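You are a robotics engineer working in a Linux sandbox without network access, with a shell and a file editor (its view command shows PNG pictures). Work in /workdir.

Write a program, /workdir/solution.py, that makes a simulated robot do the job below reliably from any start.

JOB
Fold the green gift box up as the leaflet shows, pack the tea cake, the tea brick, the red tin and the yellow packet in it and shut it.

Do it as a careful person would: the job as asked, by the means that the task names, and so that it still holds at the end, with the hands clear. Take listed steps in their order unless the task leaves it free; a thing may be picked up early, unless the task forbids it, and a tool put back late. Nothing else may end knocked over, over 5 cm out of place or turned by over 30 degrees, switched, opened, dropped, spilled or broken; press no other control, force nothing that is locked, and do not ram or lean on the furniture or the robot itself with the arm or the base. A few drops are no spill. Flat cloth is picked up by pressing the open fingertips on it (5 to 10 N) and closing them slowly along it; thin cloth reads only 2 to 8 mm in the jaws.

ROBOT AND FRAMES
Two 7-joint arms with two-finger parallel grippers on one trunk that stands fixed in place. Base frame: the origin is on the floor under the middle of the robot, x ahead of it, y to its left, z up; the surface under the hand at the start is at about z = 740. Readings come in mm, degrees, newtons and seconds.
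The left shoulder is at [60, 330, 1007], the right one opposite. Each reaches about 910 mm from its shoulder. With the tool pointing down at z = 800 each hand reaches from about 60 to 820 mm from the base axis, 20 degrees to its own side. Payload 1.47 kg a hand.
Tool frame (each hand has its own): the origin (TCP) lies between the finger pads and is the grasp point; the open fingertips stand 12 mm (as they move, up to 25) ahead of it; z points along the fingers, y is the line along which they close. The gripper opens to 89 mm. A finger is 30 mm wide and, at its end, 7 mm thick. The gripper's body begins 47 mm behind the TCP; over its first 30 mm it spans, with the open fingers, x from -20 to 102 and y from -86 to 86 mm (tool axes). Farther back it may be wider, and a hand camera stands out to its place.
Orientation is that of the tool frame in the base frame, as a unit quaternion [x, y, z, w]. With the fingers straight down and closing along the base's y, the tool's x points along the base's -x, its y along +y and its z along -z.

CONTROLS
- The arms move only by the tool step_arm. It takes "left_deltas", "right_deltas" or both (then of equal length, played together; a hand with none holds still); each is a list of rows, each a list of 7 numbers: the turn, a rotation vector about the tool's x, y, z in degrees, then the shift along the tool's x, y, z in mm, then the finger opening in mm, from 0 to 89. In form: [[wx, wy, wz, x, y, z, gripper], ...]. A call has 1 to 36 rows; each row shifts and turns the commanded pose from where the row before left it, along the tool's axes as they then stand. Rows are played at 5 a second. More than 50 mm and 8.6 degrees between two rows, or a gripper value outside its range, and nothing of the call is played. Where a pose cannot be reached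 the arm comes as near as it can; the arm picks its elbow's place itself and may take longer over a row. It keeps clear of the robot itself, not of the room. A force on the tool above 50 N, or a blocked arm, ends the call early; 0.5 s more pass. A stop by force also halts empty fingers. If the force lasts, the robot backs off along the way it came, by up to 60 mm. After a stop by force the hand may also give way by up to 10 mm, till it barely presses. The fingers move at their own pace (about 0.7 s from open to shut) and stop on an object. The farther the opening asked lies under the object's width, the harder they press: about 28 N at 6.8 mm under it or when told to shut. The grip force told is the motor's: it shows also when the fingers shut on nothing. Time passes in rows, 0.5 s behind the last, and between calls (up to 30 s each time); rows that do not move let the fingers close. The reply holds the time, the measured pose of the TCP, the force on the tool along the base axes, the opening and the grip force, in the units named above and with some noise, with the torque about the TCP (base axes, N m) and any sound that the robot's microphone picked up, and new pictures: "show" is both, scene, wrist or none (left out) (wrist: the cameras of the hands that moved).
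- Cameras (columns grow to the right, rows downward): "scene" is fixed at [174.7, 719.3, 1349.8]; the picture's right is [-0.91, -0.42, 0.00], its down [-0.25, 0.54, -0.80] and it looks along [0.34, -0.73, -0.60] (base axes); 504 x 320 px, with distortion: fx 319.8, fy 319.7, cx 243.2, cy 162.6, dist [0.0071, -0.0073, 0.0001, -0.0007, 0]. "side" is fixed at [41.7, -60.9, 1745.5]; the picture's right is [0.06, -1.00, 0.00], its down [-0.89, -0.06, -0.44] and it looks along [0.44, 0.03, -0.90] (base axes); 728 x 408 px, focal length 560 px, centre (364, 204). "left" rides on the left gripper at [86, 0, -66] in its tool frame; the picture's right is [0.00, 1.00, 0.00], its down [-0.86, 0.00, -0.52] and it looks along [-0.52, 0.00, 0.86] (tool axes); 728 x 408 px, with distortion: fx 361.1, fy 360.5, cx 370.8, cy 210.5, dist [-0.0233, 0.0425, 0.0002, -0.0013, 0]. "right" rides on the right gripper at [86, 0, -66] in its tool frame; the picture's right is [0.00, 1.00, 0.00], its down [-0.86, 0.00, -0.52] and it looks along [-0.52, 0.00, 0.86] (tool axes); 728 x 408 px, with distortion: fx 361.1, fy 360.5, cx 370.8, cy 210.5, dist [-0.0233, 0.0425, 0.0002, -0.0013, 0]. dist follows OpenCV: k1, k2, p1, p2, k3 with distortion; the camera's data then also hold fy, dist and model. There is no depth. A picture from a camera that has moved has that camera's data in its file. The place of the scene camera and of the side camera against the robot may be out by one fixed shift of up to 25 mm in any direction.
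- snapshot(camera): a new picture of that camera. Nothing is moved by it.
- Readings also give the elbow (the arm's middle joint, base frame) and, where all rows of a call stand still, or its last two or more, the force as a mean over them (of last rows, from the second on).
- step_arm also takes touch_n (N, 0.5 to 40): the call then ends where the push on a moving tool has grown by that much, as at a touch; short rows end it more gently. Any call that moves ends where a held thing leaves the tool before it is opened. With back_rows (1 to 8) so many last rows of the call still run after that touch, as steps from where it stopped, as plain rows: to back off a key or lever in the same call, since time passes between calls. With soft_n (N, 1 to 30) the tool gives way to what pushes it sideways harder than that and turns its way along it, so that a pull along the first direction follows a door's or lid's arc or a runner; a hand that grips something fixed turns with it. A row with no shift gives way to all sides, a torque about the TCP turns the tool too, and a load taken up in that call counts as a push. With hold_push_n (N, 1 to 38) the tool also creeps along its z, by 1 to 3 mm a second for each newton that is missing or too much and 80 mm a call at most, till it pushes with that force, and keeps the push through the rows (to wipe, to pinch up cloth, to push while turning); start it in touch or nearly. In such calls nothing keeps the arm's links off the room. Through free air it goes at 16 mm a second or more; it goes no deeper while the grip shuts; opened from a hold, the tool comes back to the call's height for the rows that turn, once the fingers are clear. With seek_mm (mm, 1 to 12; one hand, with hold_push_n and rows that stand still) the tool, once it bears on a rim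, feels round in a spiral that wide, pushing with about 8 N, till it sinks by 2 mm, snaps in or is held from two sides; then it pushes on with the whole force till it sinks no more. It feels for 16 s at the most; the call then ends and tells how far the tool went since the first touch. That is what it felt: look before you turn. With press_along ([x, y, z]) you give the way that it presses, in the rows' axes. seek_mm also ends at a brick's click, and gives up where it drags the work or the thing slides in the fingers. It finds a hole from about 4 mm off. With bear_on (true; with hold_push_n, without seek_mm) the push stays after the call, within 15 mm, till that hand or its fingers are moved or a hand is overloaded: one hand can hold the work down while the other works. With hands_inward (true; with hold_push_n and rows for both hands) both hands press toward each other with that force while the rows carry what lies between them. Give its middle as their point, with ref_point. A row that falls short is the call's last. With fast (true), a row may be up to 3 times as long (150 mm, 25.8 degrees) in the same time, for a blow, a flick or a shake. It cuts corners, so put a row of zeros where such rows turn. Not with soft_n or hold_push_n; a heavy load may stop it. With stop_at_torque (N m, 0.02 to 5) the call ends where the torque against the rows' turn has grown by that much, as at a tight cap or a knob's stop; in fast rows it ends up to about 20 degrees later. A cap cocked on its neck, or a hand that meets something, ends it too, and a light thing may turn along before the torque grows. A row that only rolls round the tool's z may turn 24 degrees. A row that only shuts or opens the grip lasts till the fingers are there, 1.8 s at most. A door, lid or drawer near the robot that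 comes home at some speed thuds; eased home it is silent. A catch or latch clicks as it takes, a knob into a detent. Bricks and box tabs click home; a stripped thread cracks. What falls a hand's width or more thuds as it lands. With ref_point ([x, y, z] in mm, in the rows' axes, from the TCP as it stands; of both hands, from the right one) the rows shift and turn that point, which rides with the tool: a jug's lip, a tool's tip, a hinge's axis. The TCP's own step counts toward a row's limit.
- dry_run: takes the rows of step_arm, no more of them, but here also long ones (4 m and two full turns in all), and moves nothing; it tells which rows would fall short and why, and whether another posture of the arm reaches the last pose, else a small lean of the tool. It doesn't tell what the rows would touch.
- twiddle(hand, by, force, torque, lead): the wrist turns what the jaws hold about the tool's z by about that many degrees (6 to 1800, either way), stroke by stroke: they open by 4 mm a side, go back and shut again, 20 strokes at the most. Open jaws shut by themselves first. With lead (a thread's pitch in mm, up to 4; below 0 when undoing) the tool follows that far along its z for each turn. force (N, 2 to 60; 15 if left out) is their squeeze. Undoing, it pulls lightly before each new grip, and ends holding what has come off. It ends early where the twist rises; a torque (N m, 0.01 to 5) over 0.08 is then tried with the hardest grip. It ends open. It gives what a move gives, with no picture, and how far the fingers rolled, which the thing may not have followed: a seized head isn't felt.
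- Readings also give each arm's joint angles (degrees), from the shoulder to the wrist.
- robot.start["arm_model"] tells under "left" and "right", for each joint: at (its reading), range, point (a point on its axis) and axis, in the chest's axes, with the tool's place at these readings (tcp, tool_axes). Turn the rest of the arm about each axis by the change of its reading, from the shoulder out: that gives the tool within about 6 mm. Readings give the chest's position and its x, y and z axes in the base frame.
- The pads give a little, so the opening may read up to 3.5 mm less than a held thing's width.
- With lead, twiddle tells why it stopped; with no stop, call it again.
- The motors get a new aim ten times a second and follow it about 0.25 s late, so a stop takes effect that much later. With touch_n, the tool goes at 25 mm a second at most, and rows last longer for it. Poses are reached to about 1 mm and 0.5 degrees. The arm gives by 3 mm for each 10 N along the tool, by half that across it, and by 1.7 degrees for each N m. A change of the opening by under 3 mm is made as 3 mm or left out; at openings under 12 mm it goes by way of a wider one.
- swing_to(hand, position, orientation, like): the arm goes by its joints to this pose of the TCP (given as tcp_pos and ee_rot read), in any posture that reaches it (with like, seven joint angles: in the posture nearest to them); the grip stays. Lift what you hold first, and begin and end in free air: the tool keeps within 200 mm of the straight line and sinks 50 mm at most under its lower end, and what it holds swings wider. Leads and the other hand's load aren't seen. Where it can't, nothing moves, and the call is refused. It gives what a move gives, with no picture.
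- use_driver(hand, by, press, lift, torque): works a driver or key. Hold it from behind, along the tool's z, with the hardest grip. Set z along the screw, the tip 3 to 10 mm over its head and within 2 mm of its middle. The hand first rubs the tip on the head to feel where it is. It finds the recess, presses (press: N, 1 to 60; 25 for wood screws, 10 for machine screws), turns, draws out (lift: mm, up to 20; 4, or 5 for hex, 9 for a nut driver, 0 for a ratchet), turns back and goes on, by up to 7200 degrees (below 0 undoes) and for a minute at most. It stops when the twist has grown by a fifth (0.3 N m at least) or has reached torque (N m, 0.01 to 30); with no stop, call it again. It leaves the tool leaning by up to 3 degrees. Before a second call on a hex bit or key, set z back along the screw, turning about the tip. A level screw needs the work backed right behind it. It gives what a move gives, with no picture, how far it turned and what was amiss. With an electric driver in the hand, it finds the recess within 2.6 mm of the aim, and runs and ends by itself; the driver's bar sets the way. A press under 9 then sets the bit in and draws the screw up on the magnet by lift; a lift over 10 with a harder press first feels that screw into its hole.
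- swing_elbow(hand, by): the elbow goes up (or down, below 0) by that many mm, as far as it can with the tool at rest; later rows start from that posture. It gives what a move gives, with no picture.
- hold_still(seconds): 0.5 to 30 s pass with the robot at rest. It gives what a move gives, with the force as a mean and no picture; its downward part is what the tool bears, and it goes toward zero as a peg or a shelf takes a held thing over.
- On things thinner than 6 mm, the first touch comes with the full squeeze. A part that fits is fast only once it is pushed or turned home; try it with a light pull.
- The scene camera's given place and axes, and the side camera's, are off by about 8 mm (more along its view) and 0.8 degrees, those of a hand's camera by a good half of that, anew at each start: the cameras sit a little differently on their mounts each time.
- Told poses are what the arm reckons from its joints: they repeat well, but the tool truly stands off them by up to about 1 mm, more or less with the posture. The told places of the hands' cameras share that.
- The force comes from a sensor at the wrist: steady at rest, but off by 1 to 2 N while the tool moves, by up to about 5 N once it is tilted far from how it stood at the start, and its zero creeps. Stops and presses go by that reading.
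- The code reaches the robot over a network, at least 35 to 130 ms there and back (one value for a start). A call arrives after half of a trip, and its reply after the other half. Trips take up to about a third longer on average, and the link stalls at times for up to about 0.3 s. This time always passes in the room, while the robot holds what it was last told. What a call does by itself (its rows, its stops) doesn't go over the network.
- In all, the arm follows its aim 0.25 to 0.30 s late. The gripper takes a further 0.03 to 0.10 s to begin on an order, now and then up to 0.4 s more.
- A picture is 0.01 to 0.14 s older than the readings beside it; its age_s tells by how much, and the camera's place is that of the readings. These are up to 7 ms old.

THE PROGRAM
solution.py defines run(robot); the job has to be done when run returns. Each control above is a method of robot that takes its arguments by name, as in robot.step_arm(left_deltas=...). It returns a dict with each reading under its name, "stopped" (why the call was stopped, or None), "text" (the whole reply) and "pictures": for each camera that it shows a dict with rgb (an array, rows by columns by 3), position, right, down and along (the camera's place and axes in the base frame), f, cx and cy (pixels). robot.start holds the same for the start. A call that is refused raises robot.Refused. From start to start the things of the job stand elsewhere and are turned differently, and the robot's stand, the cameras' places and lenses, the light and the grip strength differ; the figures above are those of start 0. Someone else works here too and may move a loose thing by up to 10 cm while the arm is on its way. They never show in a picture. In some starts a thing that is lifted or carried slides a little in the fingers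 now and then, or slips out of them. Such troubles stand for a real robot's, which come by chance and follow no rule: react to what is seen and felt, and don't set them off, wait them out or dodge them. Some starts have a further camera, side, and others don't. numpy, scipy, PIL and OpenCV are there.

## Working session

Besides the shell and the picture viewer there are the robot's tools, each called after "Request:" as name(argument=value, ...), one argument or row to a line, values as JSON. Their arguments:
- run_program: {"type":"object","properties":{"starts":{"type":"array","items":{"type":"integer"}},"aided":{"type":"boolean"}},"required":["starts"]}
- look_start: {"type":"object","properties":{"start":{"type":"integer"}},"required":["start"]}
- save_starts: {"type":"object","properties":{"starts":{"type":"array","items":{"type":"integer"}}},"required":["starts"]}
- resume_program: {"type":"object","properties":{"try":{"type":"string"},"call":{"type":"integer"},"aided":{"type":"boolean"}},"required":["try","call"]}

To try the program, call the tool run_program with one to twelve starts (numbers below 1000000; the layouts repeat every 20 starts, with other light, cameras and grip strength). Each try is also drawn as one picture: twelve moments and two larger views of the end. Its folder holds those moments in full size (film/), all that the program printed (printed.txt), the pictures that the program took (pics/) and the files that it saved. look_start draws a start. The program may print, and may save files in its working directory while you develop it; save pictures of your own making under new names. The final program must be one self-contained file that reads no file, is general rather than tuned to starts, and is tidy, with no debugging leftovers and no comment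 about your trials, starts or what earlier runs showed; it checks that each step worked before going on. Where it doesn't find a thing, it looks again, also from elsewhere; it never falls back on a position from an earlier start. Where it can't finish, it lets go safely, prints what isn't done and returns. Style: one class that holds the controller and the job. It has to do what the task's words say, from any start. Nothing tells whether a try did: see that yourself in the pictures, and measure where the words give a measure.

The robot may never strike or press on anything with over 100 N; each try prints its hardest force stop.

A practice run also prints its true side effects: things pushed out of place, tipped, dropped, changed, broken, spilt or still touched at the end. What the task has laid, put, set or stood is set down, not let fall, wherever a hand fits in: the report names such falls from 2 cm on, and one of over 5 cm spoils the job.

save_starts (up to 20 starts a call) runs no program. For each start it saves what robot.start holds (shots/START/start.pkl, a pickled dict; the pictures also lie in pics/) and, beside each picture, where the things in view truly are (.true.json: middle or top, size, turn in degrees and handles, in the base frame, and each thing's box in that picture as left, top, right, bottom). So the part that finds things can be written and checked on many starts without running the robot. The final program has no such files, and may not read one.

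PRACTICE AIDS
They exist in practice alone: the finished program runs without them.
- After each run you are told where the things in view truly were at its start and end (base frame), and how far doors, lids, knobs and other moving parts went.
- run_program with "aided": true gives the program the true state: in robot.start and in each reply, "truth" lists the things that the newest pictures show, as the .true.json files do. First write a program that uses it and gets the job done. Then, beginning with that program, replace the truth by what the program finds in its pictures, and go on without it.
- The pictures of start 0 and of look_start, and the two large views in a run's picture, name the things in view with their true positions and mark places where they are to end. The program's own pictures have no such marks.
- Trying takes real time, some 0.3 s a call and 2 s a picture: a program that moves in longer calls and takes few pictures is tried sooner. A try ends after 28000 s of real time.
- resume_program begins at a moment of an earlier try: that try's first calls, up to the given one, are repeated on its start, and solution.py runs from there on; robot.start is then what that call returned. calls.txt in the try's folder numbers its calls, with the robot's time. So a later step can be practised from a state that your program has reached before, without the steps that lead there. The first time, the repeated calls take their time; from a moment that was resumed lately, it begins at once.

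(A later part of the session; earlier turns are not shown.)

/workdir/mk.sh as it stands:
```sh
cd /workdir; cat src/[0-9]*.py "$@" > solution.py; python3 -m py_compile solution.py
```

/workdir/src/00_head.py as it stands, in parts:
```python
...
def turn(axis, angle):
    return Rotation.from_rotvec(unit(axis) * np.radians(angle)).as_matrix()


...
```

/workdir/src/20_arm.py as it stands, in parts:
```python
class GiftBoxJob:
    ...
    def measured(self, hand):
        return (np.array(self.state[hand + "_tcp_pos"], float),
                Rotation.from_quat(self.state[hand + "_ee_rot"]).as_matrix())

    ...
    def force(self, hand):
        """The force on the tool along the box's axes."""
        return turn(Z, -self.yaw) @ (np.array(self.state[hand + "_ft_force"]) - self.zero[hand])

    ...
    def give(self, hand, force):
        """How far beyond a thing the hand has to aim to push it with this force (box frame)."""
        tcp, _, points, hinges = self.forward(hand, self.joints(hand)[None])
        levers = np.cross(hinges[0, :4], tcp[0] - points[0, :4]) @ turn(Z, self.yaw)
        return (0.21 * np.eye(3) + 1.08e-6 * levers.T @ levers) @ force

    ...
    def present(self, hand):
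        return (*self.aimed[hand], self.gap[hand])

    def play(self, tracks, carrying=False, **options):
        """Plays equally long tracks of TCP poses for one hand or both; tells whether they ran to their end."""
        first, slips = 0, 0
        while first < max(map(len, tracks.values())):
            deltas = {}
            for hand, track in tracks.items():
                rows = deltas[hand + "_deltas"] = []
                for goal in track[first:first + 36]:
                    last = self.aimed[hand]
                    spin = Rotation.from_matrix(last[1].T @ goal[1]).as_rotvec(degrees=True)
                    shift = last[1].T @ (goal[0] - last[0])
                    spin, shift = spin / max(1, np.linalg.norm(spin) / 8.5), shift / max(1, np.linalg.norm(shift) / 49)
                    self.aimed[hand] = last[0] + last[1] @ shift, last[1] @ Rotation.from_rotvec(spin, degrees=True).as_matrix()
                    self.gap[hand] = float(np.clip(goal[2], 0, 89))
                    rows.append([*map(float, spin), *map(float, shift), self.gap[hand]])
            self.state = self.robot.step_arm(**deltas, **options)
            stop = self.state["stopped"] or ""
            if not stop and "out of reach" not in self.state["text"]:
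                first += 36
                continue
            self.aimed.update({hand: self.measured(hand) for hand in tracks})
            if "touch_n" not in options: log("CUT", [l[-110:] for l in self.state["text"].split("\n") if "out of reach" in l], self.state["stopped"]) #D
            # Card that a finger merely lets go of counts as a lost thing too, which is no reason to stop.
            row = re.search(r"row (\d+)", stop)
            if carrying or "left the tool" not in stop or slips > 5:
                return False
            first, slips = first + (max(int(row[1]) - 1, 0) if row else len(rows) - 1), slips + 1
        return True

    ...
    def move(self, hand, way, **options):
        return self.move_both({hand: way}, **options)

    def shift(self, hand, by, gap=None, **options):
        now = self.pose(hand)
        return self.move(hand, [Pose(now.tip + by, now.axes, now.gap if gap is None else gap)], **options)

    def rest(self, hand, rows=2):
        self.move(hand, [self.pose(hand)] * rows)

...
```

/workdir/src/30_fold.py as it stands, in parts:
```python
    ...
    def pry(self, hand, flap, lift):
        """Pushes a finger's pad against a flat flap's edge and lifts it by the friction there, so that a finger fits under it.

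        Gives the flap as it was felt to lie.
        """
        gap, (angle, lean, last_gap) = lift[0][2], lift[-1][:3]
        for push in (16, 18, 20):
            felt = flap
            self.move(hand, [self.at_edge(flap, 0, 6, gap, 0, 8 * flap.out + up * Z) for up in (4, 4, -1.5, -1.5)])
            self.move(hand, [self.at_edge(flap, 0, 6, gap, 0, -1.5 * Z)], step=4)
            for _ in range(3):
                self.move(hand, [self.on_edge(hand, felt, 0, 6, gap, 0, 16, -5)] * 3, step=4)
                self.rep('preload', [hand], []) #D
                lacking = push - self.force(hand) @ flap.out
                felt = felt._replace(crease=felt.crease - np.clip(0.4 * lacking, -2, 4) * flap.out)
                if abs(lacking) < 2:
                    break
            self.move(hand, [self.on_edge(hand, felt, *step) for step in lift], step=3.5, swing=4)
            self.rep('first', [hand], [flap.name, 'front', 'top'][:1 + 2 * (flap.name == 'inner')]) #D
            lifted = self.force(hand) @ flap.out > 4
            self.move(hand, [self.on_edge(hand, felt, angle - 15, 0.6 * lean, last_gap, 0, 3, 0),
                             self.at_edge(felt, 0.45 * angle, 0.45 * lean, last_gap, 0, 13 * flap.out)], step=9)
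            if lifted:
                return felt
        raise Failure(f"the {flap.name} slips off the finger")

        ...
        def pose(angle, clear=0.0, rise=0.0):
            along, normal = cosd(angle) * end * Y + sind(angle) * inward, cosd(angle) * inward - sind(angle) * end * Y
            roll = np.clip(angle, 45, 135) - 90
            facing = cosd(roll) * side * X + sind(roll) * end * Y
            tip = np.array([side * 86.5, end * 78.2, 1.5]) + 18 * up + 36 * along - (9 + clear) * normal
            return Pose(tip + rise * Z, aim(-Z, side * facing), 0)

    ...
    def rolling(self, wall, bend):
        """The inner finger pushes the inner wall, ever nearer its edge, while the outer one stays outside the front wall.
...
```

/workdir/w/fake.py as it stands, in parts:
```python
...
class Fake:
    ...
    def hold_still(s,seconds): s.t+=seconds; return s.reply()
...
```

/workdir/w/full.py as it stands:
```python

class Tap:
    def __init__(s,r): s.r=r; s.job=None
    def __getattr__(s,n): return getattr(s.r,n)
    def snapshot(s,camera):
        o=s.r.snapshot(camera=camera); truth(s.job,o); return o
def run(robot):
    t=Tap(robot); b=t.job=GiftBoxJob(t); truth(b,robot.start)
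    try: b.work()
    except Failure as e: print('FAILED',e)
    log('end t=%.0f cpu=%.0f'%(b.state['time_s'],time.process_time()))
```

Request:
resume_program(
  try="045_start40",
  call=176,
  aided=true,
)

```text
start 40: the program ran to its end; ended at 457 s after 34 calls; force stops 0; side effects: gift box is still touched; gift box right back ear is still touched; picture: runs/047_start40/film.png
truly, at the start (base frame, mm): green gift box middle [443.0, 84.0, 741.0], turned -177.0 degrees; tea cake middle [552.0, 333.0, 750.0], turned -88.0 degrees; green gift box inside top [444.0, 83.0, 743.0], turned -177.0 degrees; tea brick middle [517.0, -395.0, 749.0], turned 95.0 degrees; red tin middle [378.0, 382.0, 750.0], turned 154.0 degrees; yellow packet middle [354.0, -461.0, 750.0], turned 141.0 degrees; green gift box wall top middle [437.0, 216.0, 741.0], turned to -0.0 degrees (shut 90.0, open 0.0); green gift box front wall middle [438.0, 189.0, 741.0], turned to -0.0 degrees (shut 90.0, open 0.0); green gift box left front ear middle [548.0, 197.0, 741.0], turned to -0.0 degrees (shut 90.0, open 0.0); green gift box inner wall middle [436.0, 243.0, 741.0], turned to 0.0 degrees (shut 90.0, open 0.0); green gift box left side middle [554.0, 90.0, 741.0], turned to 0.0 degrees (shut 90.0, open 0.0); green gift box lid flap middle [458.0, -216.0, 741.0], turned to 0.0 degrees (shut 90.0, open 0.0); green gift box lid middle [453.0, -121.0, 741.0], turned to 0.0 degrees (shut 90.0, open 0.0); green gift box right lid wing middle [354.0, -129.0, 741.0], turned to 0.0 degrees (shut 90.0, open 0.0); green gift box right front ear middle [328.0, 186.0, 741.0], turned to -0.0 degrees (shut 90.0, open 0.0); green gift box left lid wing middle [554.0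, -119.0, 741.0], turned to 0.0 degrees (shut 90.0, open 0.0)
truly, at the end (base frame, mm): green gift box middle [446.0, 86.0, 741.0], turned 178.0 degrees; tea cake middle [552.0, 333.0, 750.0], turned -88.0 degrees; green gift box inside top [446.0, 84.0, 743.0], turned 178.0 degrees; tea brick middle [517.0, -395.0, 749.0], turned 95.0 degrees; red tin middle [378.0, 382.0, 750.0], turned 154.0 degrees; yellow packet middle [354.0, -461.0, 750.0], turned 141.0 degrees; green gift box inner wall middle [452.0, 242.0, 756.0], turned to 20.7 degrees (shut 90.0, open 0.0); green gift box wall top middle [451.0, 218.0, 745.0], turned to 1.3 degrees (shut 90.0, open 0.0); green gift box back wall middle [442.0, -19.0, 741.0], turned to 0.3 degrees (shut 90.0, open 0.0); green gift box right back ear middle [380.0, 12.0, 768.0], turned to 94.1 degrees (shut 90.0, open 0.0); green gift box front wall middle [450.0, 191.0, 743.0], turned to 4.4 degrees (shut 90.0, open 0.0); green gift box left back ear middle [510.0, 5.0, 771.0], turned to 90.3 degrees (shut 90.0, open 0.0); green gift box left front ear middle [514.0, 160.0, 772.0], turned to 93.1 degrees (shut 90.0, open 0.0); green gift box right front ear middle [388.0, 165.0, 769.0], turned to 92.6 degrees (shut 90.0, open 0.0); green gift box right side middle [356.0, 89.0, 765.0], turned to 82.7 degrees (shut 90.0, open 0.0); green gift box left side middle [539.0, 82.0, 764.0], turned to 74.2 degrees (shut 90.0, open 0.0)
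truly, parts that move: green gift box wall top turns from 90 (shut) to 0 (open) degrees: -0 at the start, -0 to 10.3 on the way, 1.3 at the end; green gift box front wall turns from 90 (shut) to 0 (open) degrees: -0 at the start, -0.1 to 17.6 on the way, 4.4 at the end; green gift box left front ear turns from 90 (shut) to 0 (open) degrees: -0 at the start, -0 to 93.2 on the way, 93.1 at the end; green gift box inner wall turns from 90 (shut) to 0 (open) degrees: 0 at the start, 0 to 40.7 on the way, 20.7 at the end; green gift box left side turns from 90 (shut) to 0 (open) degrees: 0 at the start, 0 to 74.2 on the way, 74.2 at the end; green gift box lid flap turns from 90 (shut) to 0 (open) degrees: 0 at the start, 0 to 0.2 on the way, 0.2 at the end; green gift box lid turns from 90 (shut) to 0 (open) degrees: 0 at the start, -0.2 to 0 on the way, -0.2 at the end; green gift box right lid wing turns from 90 (shut) to 0 (open) degrees: 0 at the start, 0 to 0.2 on the way, 0.2 at the end
pair 26 ('right', 22, 25, 41, 0, 1, 0)
  hover mis 0.001 vs truth -0.0 -1.1 -0.3 vs last -0.1 -1.3 -0.6
  press r [ 1.6 44.5  9.6] F[ 1.7  5.9 34.5] g32.0 box 446 86 741 177 0
  hover mis 0.002 vs truth -0.1 -1.1 0.7 vs last -0.1 -1.3 0.4
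  preload l [   0.4 -150.1    1.8] F[ -1.3 -12.1   1.4] g58.1 box 446 86 741 177 0
  preload l [   0.4 -149.9    1.7] F[ -0.9 -13.7   1.7] g58.5 box 446 86 741 177 0
  preload l [   0.5 -149.6    1.7] F[ -0.8 -14.8   0.1] g58.5 box 446 86 741 178 0
  first l [   3.8 -125.5   45.8] F[-0.5 -2.   0.4] g56.6 inner=41 front=8 top=10 box 446 85 741 178 0
  preload l [   1.4 -145.8    2.4] F[-1.4 -6.2  2.4] g57.3 box 446 86 741 178 0
  preload l [   1.1 -144.9    3.1] F[ -1.8 -11.2   3.4] g58.5 box 446 86 741 178 0
  preload l [   1.1 -144.6    2.8] F[ -0.6 -13.8   4.4] g58.9 box 446 86 741 178 0
  first l [   3.7 -119.4   45.2] F[ 0.4 -2.6 -0.1] g56.9 inner=37 front=15 top=9 box 446 85 741 178 0
  preload l [   1.4 -145.     2.4] F[-1.8 -3.9  1.7] g57.3 box 446 86 741 178 0
  preload l [   1.5 -143.6    2.9] F[ 0.  -8.6  3. ] g58.1 box 446 86 741 178 0
  preload l [   1.5 -143.1    2.8] F[  1.5 -13.4   5.3] g59.3 box 446 86 741 178 0
  first l [   3.  -117.1   45.2] F[-1.2 -1.3 -0.7] g56.6 inner=36 front=17 top=9 box 446 86 741 178 0
FAILED the inner slips off the finger
end t=457 cpu=3
```

```bash
cd /workdir && python3 - <<'EOF'
def sub(f,a,b,n=1):
    s=open(f).read(); assert s.count(a)>=1,(f,a); assert n==0 or s.count(a)==n,(f,a,s.count(a)); open(f,'w').write(s.replace(a,b))
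f='src/30_fold.py'
sub(f,'''            lifted = self.force(hand) @ flap.out > 4
''','''            self.rest(hand)
            laden = self.force(hand)
''')
sub(f,'''            if lifted:
                return felt
''','''            self.rest(hand)
            log('   laden', laden, self.force(hand)) #D
            if np.linalg.norm(laden - self.force(hand)) > 1.2:
                return felt
''')
EOF
cd w; python3 res.py 045 402 "b.fold_front(); b.look(['front','top','inner'],['right side'],['left side']); b.folded('front') and b.work()"
```

```text
045_start40 call 176
```

Request:
resume_program(
  try="045_start40",
  call=176,
  aided=true,
)

```text
start 40: the program ran to its end; ended at 485 s after 49 calls; force stops 0; side effects: none; picture: runs/048_start40/film.png
truly, at the start (base frame, mm): green gift box middle [443.0, 84.0, 741.0], turned -177.0 degrees; tea cake middle [552.0, 333.0, 750.0], turned -88.0 degrees; green gift box inside top [444.0, 83.0, 743.0], turned -177.0 degrees; tea brick middle [517.0, -395.0, 749.0], turned 95.0 degrees; red tin middle [378.0, 382.0, 750.0], turned 154.0 degrees; yellow packet middle [354.0, -461.0, 750.0], turned 141.0 degrees; green gift box wall top middle [437.0, 216.0, 741.0], turned to -0.0 degrees (shut 90.0, open 0.0); green gift box front wall middle [438.0, 189.0, 741.0], turned to -0.0 degrees (shut 90.0, open 0.0); green gift box left front ear middle [548.0, 197.0, 741.0], turned to -0.0 degrees (shut 90.0, open 0.0); green gift box inner wall middle [436.0, 243.0, 741.0], turned to 0.0 degrees (shut 90.0, open 0.0); green gift box left side middle [554.0, 90.0, 741.0], turned to 0.0 degrees (shut 90.0, open 0.0); green gift box lid flap middle [458.0, -216.0, 741.0], turned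 to 0.0 degrees (shut 90.0, open 0.0); green gift box lid middle [453.0, -121.0, 741.0], turned to 0.0 degrees (shut 90.0, open 0.0); green gift box right lid wing middle [354.0, -129.0, 741.0], turned to 0.0 degrees (shut 90.0, open 0.0); green gift box right front ear middle [328.0, 186.0, 741.0], turned to -0.0 degrees (shut 90.0, open 0.0); green gift box left lid wing middle [554.0, -119.0, 741.0], turned to 0.0 degrees (shut 90.0, open 0.0)
truly, at the end (base frame, mm): green gift box middle [446.0, 91.0, 741.0], turned 178.0 degrees; tea cake middle [552.0, 333.0, 750.0], turned -88.0 degrees; green gift box inside top [446.0, 90.0, 743.0], turned 178.0 degrees; tea brick middle [517.0, -395.0, 749.0], turned 95.0 degrees; red tin middle [378.0, 382.0, 750.0], turned 154.0 degrees; yellow packet middle [354.0, -461.0, 750.0], turned 141.0 degrees; green gift box inner wall middle [449.0, 179.0, 793.0], turned to 54.2 degrees (shut 90.0, open 0.0); green gift box wall top middle [450.0, 202.0, 781.0], turned to 53.3 degrees (shut 90.0, open 0.0); green gift box right front ear middle [392.0, 172.0, 765.0], turned to 89.4 degrees (shut 90.0, open 0.0); green gift box right side middle [359.0, 95.0, 765.0], turned to 90.3 degrees (shut 90.0, open 0.0); green gift box front wall middle [450.0, 188.0, 760.0], turned to 50.8 degrees (shut 90.0, open 0.0); green gift box left front ear middle [508.0, 168.0, 766.0], turned to 88.8 degrees (shut 90.0, open 0.0); green gift box right back ear middle [383.0, 17.0, 765.0], turned to 93.6 degrees (shut 90.0, open 0.0); green gift box lid flap middle [433.0, -209.0, 742.0], turned to 0.2 degrees (shut 90.0, open 0.0); green gift box left side middle [533.0, 88.0, 765.0], turned to 87.1 degrees (shut 90.0, open 0.0); green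 gift box left back ear middle [504.0, 11.0, 766.0], turned to 90.1 degrees (shut 90.0, open 0.0)
truly, parts that move: green gift box wall top turns from 90 (shut) to 0 (open) degrees: -0 at the start, -0 to 96.9 on the way, 53.3 at the end; green gift box front wall turns from 90 (shut) to 0 (open) degrees: -0 at the start, -0.1 to 90.2 on the way, 50.8 at the end; green gift box left front ear turns from 90 (shut) to 0 (open) degrees: -0 at the start, -0 to 106.2 on the way, 88.8 at the end; green gift box inner wall turns from 90 (shut) to 0 (open) degrees: 0 at the start, 0 to 99.8 on the way, 54.2 at the end; green gift box left side turns from 90 (shut) to 0 (open) degrees: 0 at the start, 0 to 90.2 on the way, 87.1 at the end; green gift box lid flap turns from 90 (shut) to 0 (open) degrees: 0 at the start, 0 to 0.2 on the way, 0.2 at the end; green gift box lid turns from 90 (shut) to 0 (open) degrees: 0 at the start, -0.2 to 0 on the way, -0.2 at the end; green gift box right lid wing turns from 90 (shut) to 0 (open) degrees: 0 at the start, 0 to 0.2 on the way, 0.2 at the end
pair 26 ('right', 22, 25, 41, 0, 1, 0)
  hover mis 0.001 vs truth 0.0 -1.0 -0.2 vs last -0.0 -1.2 -0.5
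  press r [ 1.9 44.9  9.5] F[ 3.1  6.5 35.2] g32.0 box 446 86 741 177 0
  hover mis 0.002 vs truth -0.5 -1.1 0.6 vs last -0.6 -1.4 0.3
  preload l [   0.7 -150.3    2.1] F[ -2.8 -12.    0.1] g58.1 box 446 86 741 178 0
  preload l [   1.1 -149.8    2.4] F[ -2.4 -14.6   0.1] g58.5 box 446 86 741 178 0
  first l [   1.4 -128.9   49.1] F[-1.1 -7.8  7.3] g57.7 inner=48 front=-0 top=13 box 445 86 741 178 0
   laden [-0.1 -2.3  0.3] [ 0.2  0.  -0.2]
  enter l [  0.1 -85.3  41.9] F[-0.2 -2.9  1.6] g46.0 front=60 top=5 inner=25 right side=83 left side=74 right front ear=93 left front ear=93 box 446 86 741 178 0
  pinch l [  0.4 -89.4  47.2] F[0.5 0.3 0. ] g3.1 front=80 top=5 inner=6 right side=83 left side=74 right front ear=93 left front ear=93 box 446 86 741 178 0
  crease l [   0.2 -127.7   12.6] F[ 4.6 -5.7  6.9] g3.9 front=12 top=80 inner=19 right side=83 left side=74 right front ear=93 left front ear=93 box 446 86 741 178 0
  behind l [   0.4 -167.8   57.9] F[0.6 0.4 0.2] g55.8 front=38 top=41 inner=15 right side=83 left side=74 right front ear=93 left front ear=93 box 446 86 741 178 0
  up l [  0.1 -84.9  59.2] F[ 0.7 -1.   1.6] g56.2 front=85 top=55 inner=25 right side=83 left side=77 right front ear=93 left front ear=104 box 446 86 741 178 0
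  roll l [ -0.  -72.1  44.8] F[0.7 0.3 3.5] g57.3 front=86 top=64 inner=32 right side=84 left side=84 right front ear=91 left front ear=106 box 446 86 741 178 0
CUT [] stopped in row 12 (left hand): the held thing left the tool; the commanded pose is now the measured one
  roll l [ -1.1 -67.   11.2] F[0.5 1.3 2.9] g31.2 front=90 top=97 inner=51 right side=90 left side=90 right front ear=91 left front ear=91 box 446 86 741 178 0
  clamp l [ -1.4 -76.5   9.3] F[-0.3  1.2  8.8] g15.2 front=89 top=72 inner=100 right side=90 left side=89 right front ear=90 left front ear=90 box 446 88 741 177 0
  look mis 0.001 vs truth 0.6 1.0 -0.6 vs last 0.6 5.7 0.1 front=49/51 top=63/53 inner=60/54 rs=86/90 ls=88/87 rfe=90/89 lfe=90/89 rbe=94/94 lbe=91/90
end t=485 cpu=25
```

```bash
cd /workdir && tail -22 runs/048_start40/calls.txt | tr '\n' ';'; cat > w/x1.py <<'EOF'

def expt(b):
    hand='left'; other='right'
    b.flipped[hand]=b.pose(hand).axes[0,0]>0
    names=['front','top','inner','right side','left side']
    axes=aim(-Z,-X)
    b.rep('start',[hand,other],names)
    b.shift(other,5*Y,step=2)
    for pad,z in ((-56,7),(-62,7),(-66,8),(-69,9.5),(-72,11),(-75,12.5),(-77,14),(-79,15),(-80,13),(-80,10),(-79,7)):
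        b.move(hand,[Pose(np.array([0,pad-20,z]),axes,40)],step=2)
        b.rep('%d %d'%(pad,z),[hand,other],names)
    b.shift(hand,12*Y); b.rep('off',[hand],names)
EOF
cd w; python3 res.py 045 402 "expt(b)"; cd ..; sh mk.sh w/x1.py w/resume.py
```

```text
204 453.5 s snapshot;205 456.3 s step_arm;206 456.4 s snapshot;207 458.2 s step_arm;208 458.3 s snapshot;209 462.0 s step_arm;210 462.8 s step_arm;211 462.9 s snapshot;212 466.1 s step_arm;213 466.2 s snapshot;214 468.4 s step_arm;215 469.4 s step_arm;216 470.8 s step_arm;217 471.9 s step_arm;218 473.1 s step_arm;219 475.0 s swing_to;220 476.3 s swing_to;221 477.8 s step_arm;222 483.2 s swing_to;223 484.6 s step_arm;224 484.6 s snapshot;225 484.8 s snapshot;045_start40 call 176
```

Request:
resume_program(
  try="048_start40",
  call=211,
  aided=true,
)

```text
start 40: the program ran to its end; ended at 479 s after 28 calls; force stops 0; side effects: gift box is still touched; gift box inner is still touched; picture: runs/049_start40/film.png
truly, at the start (base frame, mm): green gift box middle [443.0, 84.0, 741.0], turned -177.0 degrees; tea cake middle [552.0, 333.0, 750.0], turned -88.0 degrees; green gift box inside top [444.0, 83.0, 743.0], turned -177.0 degrees; tea brick middle [517.0, -395.0, 749.0], turned 95.0 degrees; red tin middle [378.0, 382.0, 750.0], turned 154.0 degrees; yellow packet middle [354.0, -461.0, 750.0], turned 141.0 degrees; green gift box wall top middle [437.0, 216.0, 741.0], turned to -0.0 degrees (shut 90.0, open 0.0); green gift box front wall middle [438.0, 189.0, 741.0], turned to -0.0 degrees (shut 90.0, open 0.0); green gift box left front ear middle [548.0, 197.0, 741.0], turned to -0.0 degrees (shut 90.0, open 0.0); green gift box inner wall middle [436.0, 243.0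, 741.0], turned to 0.0 degrees (shut 90.0, open 0.0); green gift box left side middle [554.0, 90.0, 741.0], turned to 0.0 degrees (shut 90.0, open 0.0); green gift box lid flap middle [458.0, -216.0, 741.0], turned to 0.0 degrees (shut 90.0, open 0.0); green gift box lid middle [453.0, -121.0, 741.0], turned to 0.0 degrees (shut 90.0, open 0.0); green gift box right lid wing middle [354.0, -129.0, 741.0], turned to 0.0 degrees (shut 90.0, open 0.0); green gift box right front ear middle [328.0, 186.0, 741.0], turned to -0.0 degrees (shut 90.0, open 0.0); green gift box left lid wing middle [554.0, -119.0, 741.0], turned to 0.0 degrees (shut 90.0, open 0.0)
truly, at the end (base frame, mm): green gift box middle [446.0, 105.0, 741.0], turned 178.0 degrees; tea cake middle [552.0, 333.0, 750.0], turned -88.0 degrees; green gift box inside top [446.0, 103.0, 743.0], turned 178.0 degrees; tea brick middle [517.0, -395.0, 749.0], turned 95.0 degrees; red tin middle [378.0, 382.0, 750.0], turned 154.0 degrees; yellow packet middle [354.0, -461.0, 750.0], turned 141.0 degrees; green gift box inner wall middle [448.0, 168.0, 769.0], turned to 53.6 degrees (shut 90.0, open 0.0); green gift box front wall middle [449.0, 187.0, 765.0], turned to 88.2 degrees (shut 90.0, open 0.0); green gift box wall top middle [448.0, 184.0, 788.0], turned to 93.5 degrees (shut 90.0, open 0.0); green gift box back wall middle [442.0, 0.0, 741.0], turned to 0.0 degrees (shut 90.0, open 0.0); green gift box left front ear middle [506.0, 182.0, 765.0], turned to 89.5 degrees (shut 90.0, open 0.0); green gift box right back ear middle [383.0, 30.0, 765.0], turned to 93.6 degrees (shut 90.0, open 0.0); green gift box right front ear middle [391.0, 185.0, 765.0], turned to 89.5 degrees (shut 90.0, open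 0.0); green gift box left back ear middle [503.0, 25.0, 765.0], turned to 90.1 degrees (shut 90.0, open 0.0); green gift box left side middle [532.0, 102.0, 765.0], turned to 90.0 degrees (shut 90.0, open 0.0); green gift box right side middle [360.0, 108.0, 765.0], turned to 90.3 degrees (shut 90.0, open 0.0)
truly, parts that move: green gift box wall top turns from 90 (shut) to 0 (open) degrees: -0 at the start, -0 to 97.4 on the way, 93.5 at the end; green gift box front wall turns from 90 (shut) to 0 (open) degrees: -0 at the start, -0.1 to 90.2 on the way, 88.2 at the end; green gift box left front ear turns from 90 (shut) to 0 (open) degrees: -0 at the start, -0 to 106.2 on the way, 89.5 at the end; green gift box inner wall turns from 90 (shut) to 0 (open) degrees: 0 at the start, 0 to 62.1 on the way, 53.6 at the end; green gift box left side turns from 90 (shut) to 0 (open) degrees: 0 at the start, 0 to 90.2 on the way, 90 at the end; green gift box lid flap turns from 90 (shut) to 0 (open) degrees: 0 at the start, 0 to 0.2 on the way, 0.2 at the end; green gift box lid turns from 90 (shut) to 0 (open) degrees: 0 at the start, -0.2 to 0 on the way, -0.2 at the end; green gift box right lid wing turns from 90 (shut) to 0 (open) degrees: 0 at the start, 0 to 0.2 on the way, 0.2 at the end
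  start l [ -1.  -67.   11.1] F[0.4 0.8 3. ] g31.2 r [ 0.8 44.8 10.6] F[-1.1  0.7  4. ] g29.6 front=90 top=97 inner=51 right side=90 left side=90 box 446 86 741 178 0
  -56 7 l [  1.3 -76.5   6.2] F[-0.9  2.1  2.1] g41.0 r [ 1.  47.6 10.9] F[-0.9 -2.   3.5] g29.6 front=89 top=97 inner=58 right side=90 left side=90 box 445 88 741 178 0
  -62 7 l [  0.8 -82.    6.2] F[0.2 3.2 1.8] g41.0 r [ 0.9 47.8 10.9] F[-1.1 -1.7  3.6] g29.6 front=89 top=97 inner=61 right side=90 left side=90 box 446 91 741 178 0
  -66 8 l [  1.3 -86.1   7. ] F[0.3 3.4 1.6] g41.0 r [ 1.1 47.7 10.8] F[-1.1 -2.1  3.9] g29.6 front=89 top=97 inner=62 right side=90 left side=90 box 446 94 741 178 0
  -69 9 l [  1.1 -89.2   7.9] F[0.1 2.9 0.5] g41.0 r [ 1.1 47.9 10.9] F[-0.8 -1.8  4.1] g29.6 front=89 top=97 inner=62 right side=90 left side=90 box 446 97 741 178 0
  -72 11 l [  0.8 -91.5   9.4] F[0.2 3.5 0. ] g41.0 r [ 1.1 47.5 10.9] F[-0.8 -2.5  3.9] g29.6 front=89 top=97 inner=62 right side=90 left side=90 box 446 99 741 178 0
  -75 12 l [  1.4 -95.1  10.5] F[0.6 3.2 0.2] g41.0 r [ 1.2 47.6 10.9] F[-0.8 -2.5  3.8] g29.6 front=89 top=97 inner=62 right side=90 left side=90 box 446 102 741 178 0
  -77 14 l [  1.5 -97.8  12.7] F[ 0.1  3.  -0.2] g41.0 r [ 1.2 47.9 10.9] F[-0.8 -2.1  3.8] g29.6 front=89 top=97 inner=62 right side=90 left side=90 box 446 104 741 178 0
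  -79 15 l [  0.9 -99.7  13.2] F[0.3 3.2 0. ] g41.0 r [ 1.2 47.6 10.9] F[-0.9 -2.5  3.9] g29.6 front=89 top=97 inner=62 right side=90 left side=90 box 446 105 741 178 0
  -80 13 l [  0.9 -99.6  12.8] F[0.5 3.1 3.6] g41.0 r [ 1.2 47.7 10.9] F[-1.  -2.6  4.1] g29.6 front=89 top=97 inner=62 right side=90 left side=90 box 446 105 741 178 0
  -80 10 l [  0.9 -98.9  10.4] F[0.6 4.2 5.7] g41.3 r [ 1.1 47.7 10.9] F[-1.3 -2.8  4. ] g29.6 front=89 top=97 inner=62 right side=90 left side=90 box 446 105 741 178 0
  -79 7 l [  0.8 -97.5   7.4] F[0.6 3.9 5. ] g41.3 r [ 1.1 47.7 10.9] F[-1.  -2.5  4.2] g29.6 front=89 top=97 inner=62 right side=90 left side=90 box 446 105 741 178 0
  off l [  1.3 -88.4   5.2] F[0.5 1.9 0.4] g40.6 front=88 top=94 inner=54 right side=90 left side=90 box 446 105 741 178 0
end t=479 cpu=1
```

```bash
cd /workdir && cat > w/x1.py <<'EOF'

def expt(b):
    hand='left'; other='right'
    b.flipped[hand]=b.pose(hand).axes[0,0]>0
    names=['front','top','inner','right side','left side']
    axes=aim(-Z,-X)
    b.rep('start',[hand,other],names)
    b.gap[hand]=56
    orig=b.robot.r.step_arm
    def sa(**k):
        o=orig(**k); print('   call',o['stopped'],o['right_ft_force'],o['right_tcp_pos'])
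        if o['stopped']: print(o['text'])
        return o
    b.robot.step_arm=sa
    b.move(hand,[b.rolling(90, angle) for angle in (116, 128, 140, 150)],step=4)
    b.rep('roll',[hand,other],names)
EOF
sh mk.sh w/x1.py w/resume.py
```

```text
(no output)
```

Request:
resume_program(
  try="048_start40",
  call=208,
  aided=true,
)

```text
start 40: the program ran to its end; ended at 464 s after 6 calls; force stops 0; side effects: gift box is still touched; gift box front is still touched; gift box inner is still touched; picture: runs/050_start40/film.png
truly, at the start (base frame, mm): green gift box middle [443.0, 84.0, 741.0], turned -177.0 degrees; tea cake middle [552.0, 333.0, 750.0], turned -88.0 degrees; green gift box inside top [444.0, 83.0, 743.0], turned -177.0 degrees; tea brick middle [517.0, -395.0, 749.0], turned 95.0 degrees; red tin middle [378.0, 382.0, 750.0], turned 154.0 degrees; yellow packet middle [354.0, -461.0, 750.0], turned 141.0 degrees; green gift box wall top middle [437.0, 216.0, 741.0], turned to -0.0 degrees (shut 90.0, open 0.0); green gift box front wall middle [438.0, 189.0, 741.0], turned to -0.0 degrees (shut 90.0, open 0.0); green gift box left front ear middle [548.0, 197.0, 741.0], turned to -0.0 degrees (shut 90.0, open 0.0); green gift box inner wall middle [436.0, 243.0, 741.0], turned to 0.0 degrees (shut 90.0, open 0.0); green gift box left side middle [554.0, 90.0, 741.0], turned to 0.0 degrees (shut 90.0, open 0.0); green gift box lid flap middle [458.0, -216.0, 741.0], turned to 0.0 degrees (shut 90.0, open 0.0); green gift box lid middle [453.0, -121.0, 741.0], turned to 0.0 degrees (shut 90.0, open 0.0); green gift box right lid wing middle [354.0, -129.0, 741.0], turned to 0.0 degrees (shut 90.0, open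 0.0); green gift box right front ear middle [328.0, 186.0, 741.0], turned to -0.0 degrees (shut 90.0, open 0.0); green gift box left lid wing middle [554.0, -119.0, 741.0], turned to 0.0 degrees (shut 90.0, open 0.0)
truly, at the end (base frame, mm): green gift box middle [446.0, 87.0, 741.0], turned 178.0 degrees; tea cake middle [552.0, 333.0, 750.0], turned -88.0 degrees; green gift box inside top [446.0, 85.0, 743.0], turned 178.0 degrees; tea brick middle [517.0, -395.0, 749.0], turned 95.0 degrees; red tin middle [378.0, 382.0, 750.0], turned 154.0 degrees; yellow packet middle [354.0, -461.0, 750.0], turned 141.0 degrees; green gift box inner wall middle [449.0, 151.0, 768.0], turned to 53.6 degrees (shut 90.0, open 0.0); green gift box wall top middle [449.0, 166.0, 788.0], turned to 96.6 degrees (shut 90.0, open 0.0); green gift box front wall middle [449.0, 169.0, 765.0], turned to 89.3 degrees (shut 90.0, open 0.0); green gift box back wall middle [442.0, -18.0, 742.0], turned to 0.1 degrees (shut 90.0, open 0.0); green gift box left front ear middle [506.0, 162.0, 765.0], turned to 90.5 degrees (shut 90.0, open 0.0); green gift box right front ear middle [392.0, 167.0, 765.0], turned to 90.5 degrees (shut 90.0, open 0.0); green gift box right back ear middle [383.0, 13.0, 765.0], turned to 93.6 degrees (shut 90.0, open 0.0); green gift box left back ear middle [503.0, 6.0, 765.0], turned to 90.2 degrees (shut 90.0, open 0.0); green gift box right side middle [360.0, 91.0, 765.0], turned to 90.4 degrees (shut 90.0, open 0.0); green gift box left side middle [532.0, 83.0, 765.0], turned to 90.3 degrees (shut 90.0, open 0.0)
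truly, parts that move: green gift box wall top turns from 90 (shut) to 0 (open) degrees: -0 at the start, -0 to 96.6 on the way, 96.6 at the end; green gift box front wall turns from 90 (shut) to 0 (open) degrees: -0 at the start, -0.1 to 89.5 on the way, 89.3 at the end; green gift box left front ear turns from 90 (shut) to 0 (open) degrees: -0 at the start, -0 to 106.2 on the way, 90.5 at the end; green gift box inner wall turns from 90 (shut) to 0 (open) degrees: 0 at the start, 0 to 53.9 on the way, 53.6 at the end; green gift box left side turns from 90 (shut) to 0 (open) degrees: 0 at the start, 0 to 90.3 on the way, 90.3 at the end; green gift box lid flap turns from 90 (shut) to 0 (open) degrees: 0 at the start, 0 to 0.2 on the way, 0.2 at the end; green gift box lid turns from 90 (shut) to 0 (open) degrees: 0 at the start, -0.2 to 0 on the way, -0.2 at the end; green gift box right lid wing turns from 90 (shut) to 0 (open) degrees: 0 at the start, 0 to 0.2 on the way, 0.2 at the end
  start l [  0.1 -72.2  45.2] F[ 0.4 -0.1  3.8] g57.3 r [ 1.5 44.5  9.5] F[ 0.2  4.5 34.1] g32.0 front=85 top=65 inner=32 right side=84 left side=84 box 446 86 741 178 0
   call stopped in row 12 (left hand): the held thing left the tool; the commanded pose is now the measured one [1.0, -0.9, 3.8] [441.5, 29.2, 772.1]
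time_s: 462.7
left_tcp_pos: [449.2, 154.1, 774.1]
left_ee_rot: [0.022, 1.0, 0.002, -0.002]
left_ft_force: [0.1, -0.8, 0.9]
left_torque: [-0.07, 0.01, 0.01]
left_gripper_width: 30.4
left_finger_force: 1.6
left_joint angles: [133.1, -38.8, -109.5, 133.6, -54.5, 46.7, -119.8]
left_elbow: [231.0, 440.1, 1224.0]
right_tcp_pos: [441.5, 29.2, 772.1]
right_ee_rot: [-0.667, 0.696, 0.174, 0.199]
right_ft_force: [1.0, -0.9, 3.8]
right_torque: [-0.09, 0.19, 0.11]
right_gripper_width: 29.6
right_finger_force: 0.2
right_joint angles: [34.2, 23.0, 7.4, 127.5, 69.7, 19.2, 67.9]
right_elbow: [190.9, -233.0, 1255.9]
left joints allow a turn about the tool's z of: [60.0, -320.0]
chest position: [0.1, -0.0, 1007.0]
chest axes: [[1.0, 0.0, 0.0001], [0.0, 1.0, 0.0001], [-0.0001, -0.0001, 1.0]]
stopped in row 12 (left hand): the held thing left the tool; the commanded pose is now the measured one
CUT [] stopped in row 12 (left hand): the held thing left the tool; the commanded pose is now the measured one
   call None [1.4, -0.2, 3.7] [441.9, 29.4, 772.1]
  roll l [ -0.2 -68.1   9.4] F[ 1.6 -0.   1.3] g30.8 r [ 0.9 44.5 10.8] F[-1.4  0.1  3.7] g29.6 front=89 top=97 inner=54 right side=90 left side=90 box 446 87 741 178 0
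end t=464 cpu=1
```

```bash
cd /workdir && python3 - <<'EOF'
def sub(f,a,b,n=1):
    s=open(f).read(); assert s.count(a)>=1,(f,a); assert n==0 or s.count(a)==n,(f,a,s.count(a)); open(f,'w').write(s.replace(a,b))
f='src/20_arm.py'
sub(f,'''            self.aimed.update({hand: self.measured(hand) for hand in tracks})
''','''            pushes = {hand: [self.present(hand)] * 2 for hand in HANDS
                      if hand not in tracks and np.linalg.norm(self.aimed[hand][0] - self.measured(hand)[0]) > 3}
            self.aimed.update({hand: self.measured(hand) for hand in (HANDS if stop else tracks)})
''')
sub(f,'''            first, slips = first + (''','''            # A stop ends the other hand's push, too.
            if pushes:
                self.play(pushes, carrying=True)
            first, slips = first + (''')
EOF
cat > w/x1.py <<'EOF'

def expt(b):
    hand='left'; other='right'
    b.flipped[hand]=b.pose(hand).axes[0,0]>0
    names=['front','top','inner','right side','left side']
    axes=aim(-Z,-X)
    b.gap[hand]=56; b.gap[other]=30
    b.aimed[other]=(b.aimed[other][0]+turn(Z,b.yaw)@(b.give(other,-6*Y-34*Z)),b.aimed[other][1])
    b.move(hand,[b.rolling(90, angle) for angle in (116, 128, 140, 150)],step=4)
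    b.rep('start',[hand,other],names)
    b.shift(other,b.give(other,15*Y),step=2)
    for pad,z in ((-56,7),(-62,7),(-66,8),(-69,9.5),(-72,11),(-75,12.5),(-77,14),(-79,15),(-80,13),(-80,10),(-79,7)):
        b.move(hand,[Pose(np.array([0,pad-20,z]),axes,40)],step=2)
        b.rep('%d %d'%(pad,z),[hand,other],names)
    b.shift(hand,12*Y); b.rep('off',[hand],names)
EOF
sh mk.sh w/x1.py w/resume.py
```

```text
(no output)
```

Request:
resume_program(
  try="048_start40",
  call=208,
  aided=true,
)

```text
start 40: the program ran to its end; ended at 481 s after 31 calls; force stops 0; side effects: gift box is still touched; gift box inner is still touched; gift box right back ear is still touched; picture: runs/051_start40/film.png
truly, at the start (base frame, mm): green gift box middle [443.0, 84.0, 741.0], turned -177.0 degrees; tea cake middle [552.0, 333.0, 750.0], turned -88.0 degrees; green gift box inside top [444.0, 83.0, 743.0], turned -177.0 degrees; tea brick middle [517.0, -395.0, 749.0], turned 95.0 degrees; red tin middle [378.0, 382.0, 750.0], turned 154.0 degrees; yellow packet middle [354.0, -461.0, 750.0], turned 141.0 degrees; green gift box wall top middle [437.0, 216.0, 741.0], turned to -0.0 degrees (shut 90.0, open 0.0); green gift box front wall middle [438.0, 189.0, 741.0], turned to -0.0 degrees (shut 90.0, open 0.0); green gift box left front ear middle [548.0, 197.0, 741.0], turned to -0.0 degrees (shut 90.0, open 0.0); green gift box inner wall middle [436.0, 243.0, 741.0], turned to 0.0 degrees (shut 90.0, open 0.0); green gift box left side middle [554.0, 90.0, 741.0], turned to 0.0 degrees (shut 90.0, open 0.0); green gift box lid flap middle [458.0, -216.0, 741.0], turned to 0.0 degrees (shut 90.0, open 0.0); green gift box lid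 middle [453.0, -121.0, 741.0], turned to 0.0 degrees (shut 90.0, open 0.0); green gift box right lid wing middle [354.0, -129.0, 741.0], turned to 0.0 degrees (shut 90.0, open 0.0); green gift box right front ear middle [328.0, 186.0, 741.0], turned to -0.0 degrees (shut 90.0, open 0.0); green gift box left lid wing middle [554.0, -119.0, 741.0], turned to 0.0 degrees (shut 90.0, open 0.0)
truly, at the end (base frame, mm): green gift box middle [446.0, 89.0, 741.0], turned 178.0 degrees; tea cake middle [552.0, 333.0, 750.0], turned -88.0 degrees; green gift box inside top [446.0, 87.0, 743.0], turned 178.0 degrees; red tin middle [378.0, 382.0, 750.0], turned 154.0 degrees; green gift box front wall middle [449.0, 171.0, 765.0], turned to 88.7 degrees (shut 90.0, open 0.0); green gift box wall top middle [449.0, 168.0, 788.0], turned to 92.5 degrees (shut 90.0, open 0.0); green gift box inner wall middle [449.0, 156.0, 767.0], turned to 68.0 degrees (shut 90.0, open 0.0); green gift box back wall middle [442.0, -17.0, 741.0], turned to 0.3 degrees (shut 90.0, open 0.0); green gift box right back ear middle [384.0, 14.0, 764.0], turned to 93.4 degrees (shut 90.0, open 0.0); green gift box left back ear middle [503.0, 8.0, 765.0], turned to 90.2 degrees (shut 90.0, open 0.0); green gift box right side middle [360.0, 92.0, 765.0], turned to 90.9 degrees (shut 90.0, open 0.0); green gift box left side middle [533.0, 85.0, 765.0], turned to 90.0 degrees (shut 90.0, open 0.0); green gift box lid middle [438.0, -117.0, 742.0], turned to -0.2 degrees (shut 90.0, open 0.0); green gift box right lid wing middle [338.0, -116.0, 742.0], turned to 0.2 degrees (shut 90.0, open 0.0); green gift box left lid wing middle [538.0, -123.0, 742.0], turned to 0.2 degrees (shut 90.0, open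 0.0); green gift box lid flap middle [435.0, -212.0, 742.0], turned to 0.2 degrees (shut 90.0, open 0.0)
truly, parts that move: green gift box wall top turns from 90 (shut) to 0 (open) degrees: -0 at the start, -0 to 97.2 on the way, 92.5 at the end; green gift box front wall turns from 90 (shut) to 0 (open) degrees: -0 at the start, -0 to 90 on the way, 88.7 at the end; green gift box left front ear turns from 90 (shut) to 0 (open) degrees: -0 at the start, -0 to 105.6 on the way, 89.5 at the end; green gift box inner wall turns from 90 (shut) to 0 (open) degrees: 0 at the start, 0 to 68 on the way, 68 at the end; green gift box left side turns from 90 (shut) to 0 (open) degrees: 0 at the start, 0 to 90.4 on the way, 90 at the end; green gift box lid flap turns from 90 (shut) to 0 (open) degrees: 0 at the start, 0 to 0.2 on the way, 0.2 at the end; green gift box lid turns from 90 (shut) to 0 (open) degrees: 0 at the start, -0.4 to 0 on the way, -0.2 at the end; green gift box right lid wing turns from 90 (shut) to 0 (open) degrees: 0 at the start, 0 to 0.2 on the way, 0.2 at the end
CUT [] stopped in row 12 (left hand): the held thing left the tool; the commanded pose is now the measured one
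  start l [  0.3 -67.9   9.7] F[ 1.8 -0.   2.4] g30.8 r [ 2.7 44.   9.3] F[-0.2  3.3 37.3] g32.4 front=90 top=97 inner=53 right side=90 left side=90 box 446 87 741 178 0
  -56 7 l [ -0.5 -74.7   6.9] F[0.5 3.3 0.1] g40.6 r [ 2.8 44.2  9.5] F[ 2.5 -7.4 40.3] g32.0 front=88 top=97 inner=56 right side=91 left side=90 box 446 87 741 178 0
  -62 7 l [ -0.4 -79.2   7. ] F[0.1 6.1 0.2] g41.0 r [ 2.8 44.2  9.5] F[ 2.5 -7.5 40.2] g32.0 front=89 top=97 inner=61 right side=91 left side=90 box 446 87 741 178 0
  -66 8 l [ -0.5 -80.2   8.1] F[-1.2 10.6 -1. ] g41.7 r [ 2.8 44.2  9.5] F[ 2.3 -7.5 40.3] g32.0 front=89 top=97 inner=62 right side=91 left side=90 box 446 87 741 178 0
  -69 9 l [  0.3 -81.6  10.4] F[-0.  13.5 -1.1] g42.1 r [ 2.8 44.2  9.5] F[ 2.4 -7.8 40.4] g32.0 front=89 top=96 inner=62 right side=91 left side=90 box 446 87 741 178 0
  -72 11 l [  0.2 -82.8  11.8] F[-0.6 15.8 -1.4] g42.5 r [ 2.7 44.1  9.5] F[ 2.3 -7.9 40.3] g32.0 front=89 top=96 inner=63 right side=91 left side=90 box 446 87 741 178 0
  -75 12 l [  0.6 -84.3  13.7] F[-1.1 19.1 -2. ] g43.3 r [ 2.7 43.8  9.5] F[ 1.8 -8.6 40. ] g32.0 front=89 top=95 inner=64 right side=91 left side=90 box 446 88 741 178 0
  -77 14 l [  0.8 -85.5  15.7] F[-1.  19.1 -2.1] g43.3 r [ 2.7 43.6  9.5] F[ 1.5 -9.1 39.5] g32.0 front=89 top=94 inner=65 right side=91 left side=90 box 446 88 741 178 0
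  -79 15 l [  0.7 -86.6  16.3] F[-0.6 21.2 -2.4] g43.3 r [ 2.7 43.3  9.5] F[ 1.1 -9.7 39.2] g32.0 front=89 top=94 inner=66 right side=91 left side=90 box 446 88 741 178 0
  -80 13 l [  0.7 -86.9  16.5] F[ 1.6 20.6  2.7] g43.7 r [ 2.7 42.8  9.5] F[  1.  -10.1  39. ] g32.0 front=89 top=93 inner=67 right side=91 left side=90 box 446 88 741 178 0
  -80 10 l [  0.7 -87.   16.3] F[ 3.3 19.4  8.1] g43.7 r [ 2.7 42.8  9.5] F[  0.8 -10.3  38.6] g32.0 front=89 top=93 inner=68 right side=91 left side=90 box 446 88 741 178 0
  -79 7 l [  0.5 -86.8  16.1] F[ 4.7 15.5 15.8] g43.3 r [ 2.7 42.7  9.5] F[  0.7 -10.1  38.8] g32.0 front=89 top=93 inner=68 right side=91 left side=90 box 446 89 741 178 0
  off l [ -0.9 -83.4  10.8] F[0.2 5.4 6.3] g41.0 front=89 top=92 inner=68 right side=91 left side=90 box 446 89 741 178 0
end t=481 cpu=1
```

```bash
cd /workdir && cat > w/x1.py <<'EOF'

def expt(b):
    hand='left'; other='right'
    b.flipped[hand]=b.pose(hand).axes[0,0]>0
    names=['front','top','inner']
    axes=aim(-Z,-X)
    b.gap[hand]=56; b.gap[other]=30
    b.aimed[other]=(b.aimed[other][0]+turn(Z,b.yaw)@(b.give(other,-6*Y-34*Z)),b.aimed[other][1])
    b.move(hand,[b.rolling(90, angle) for angle in (116, 128, 140, 150)],step=4)
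    b.shift(other,b.give(other,15*Y),step=2)
    b.rep('start',[hand,other],names)
    b.move(hand, [Pose(np.array([0, -83.1 + max(gap, 10) / 2, 4.5]), axes, gap) for gap in (26, 26, 20, 20, 14, 14, 0, 0, 0, 0)])
    b.rep('clamp',[hand],names); print(b.state['left_finger_force'])
    b.state=b.robot.hold_still(seconds=3); b.rep('held',[hand],names)
    for d in (3*Z,2*Z,2*Z,2*Z,-2*Y,-2*Y,-2*Y,-3*Z,-3*Z,-3*Z):
        b.shift(hand,d,step=1); b.rep(str(d),[hand],names)
    b.shift(hand,0,gap=30); b.rep('off',[hand],names)
EOF
sh mk.sh w/x1.py w/resume.py
```

```text
(no output)
```

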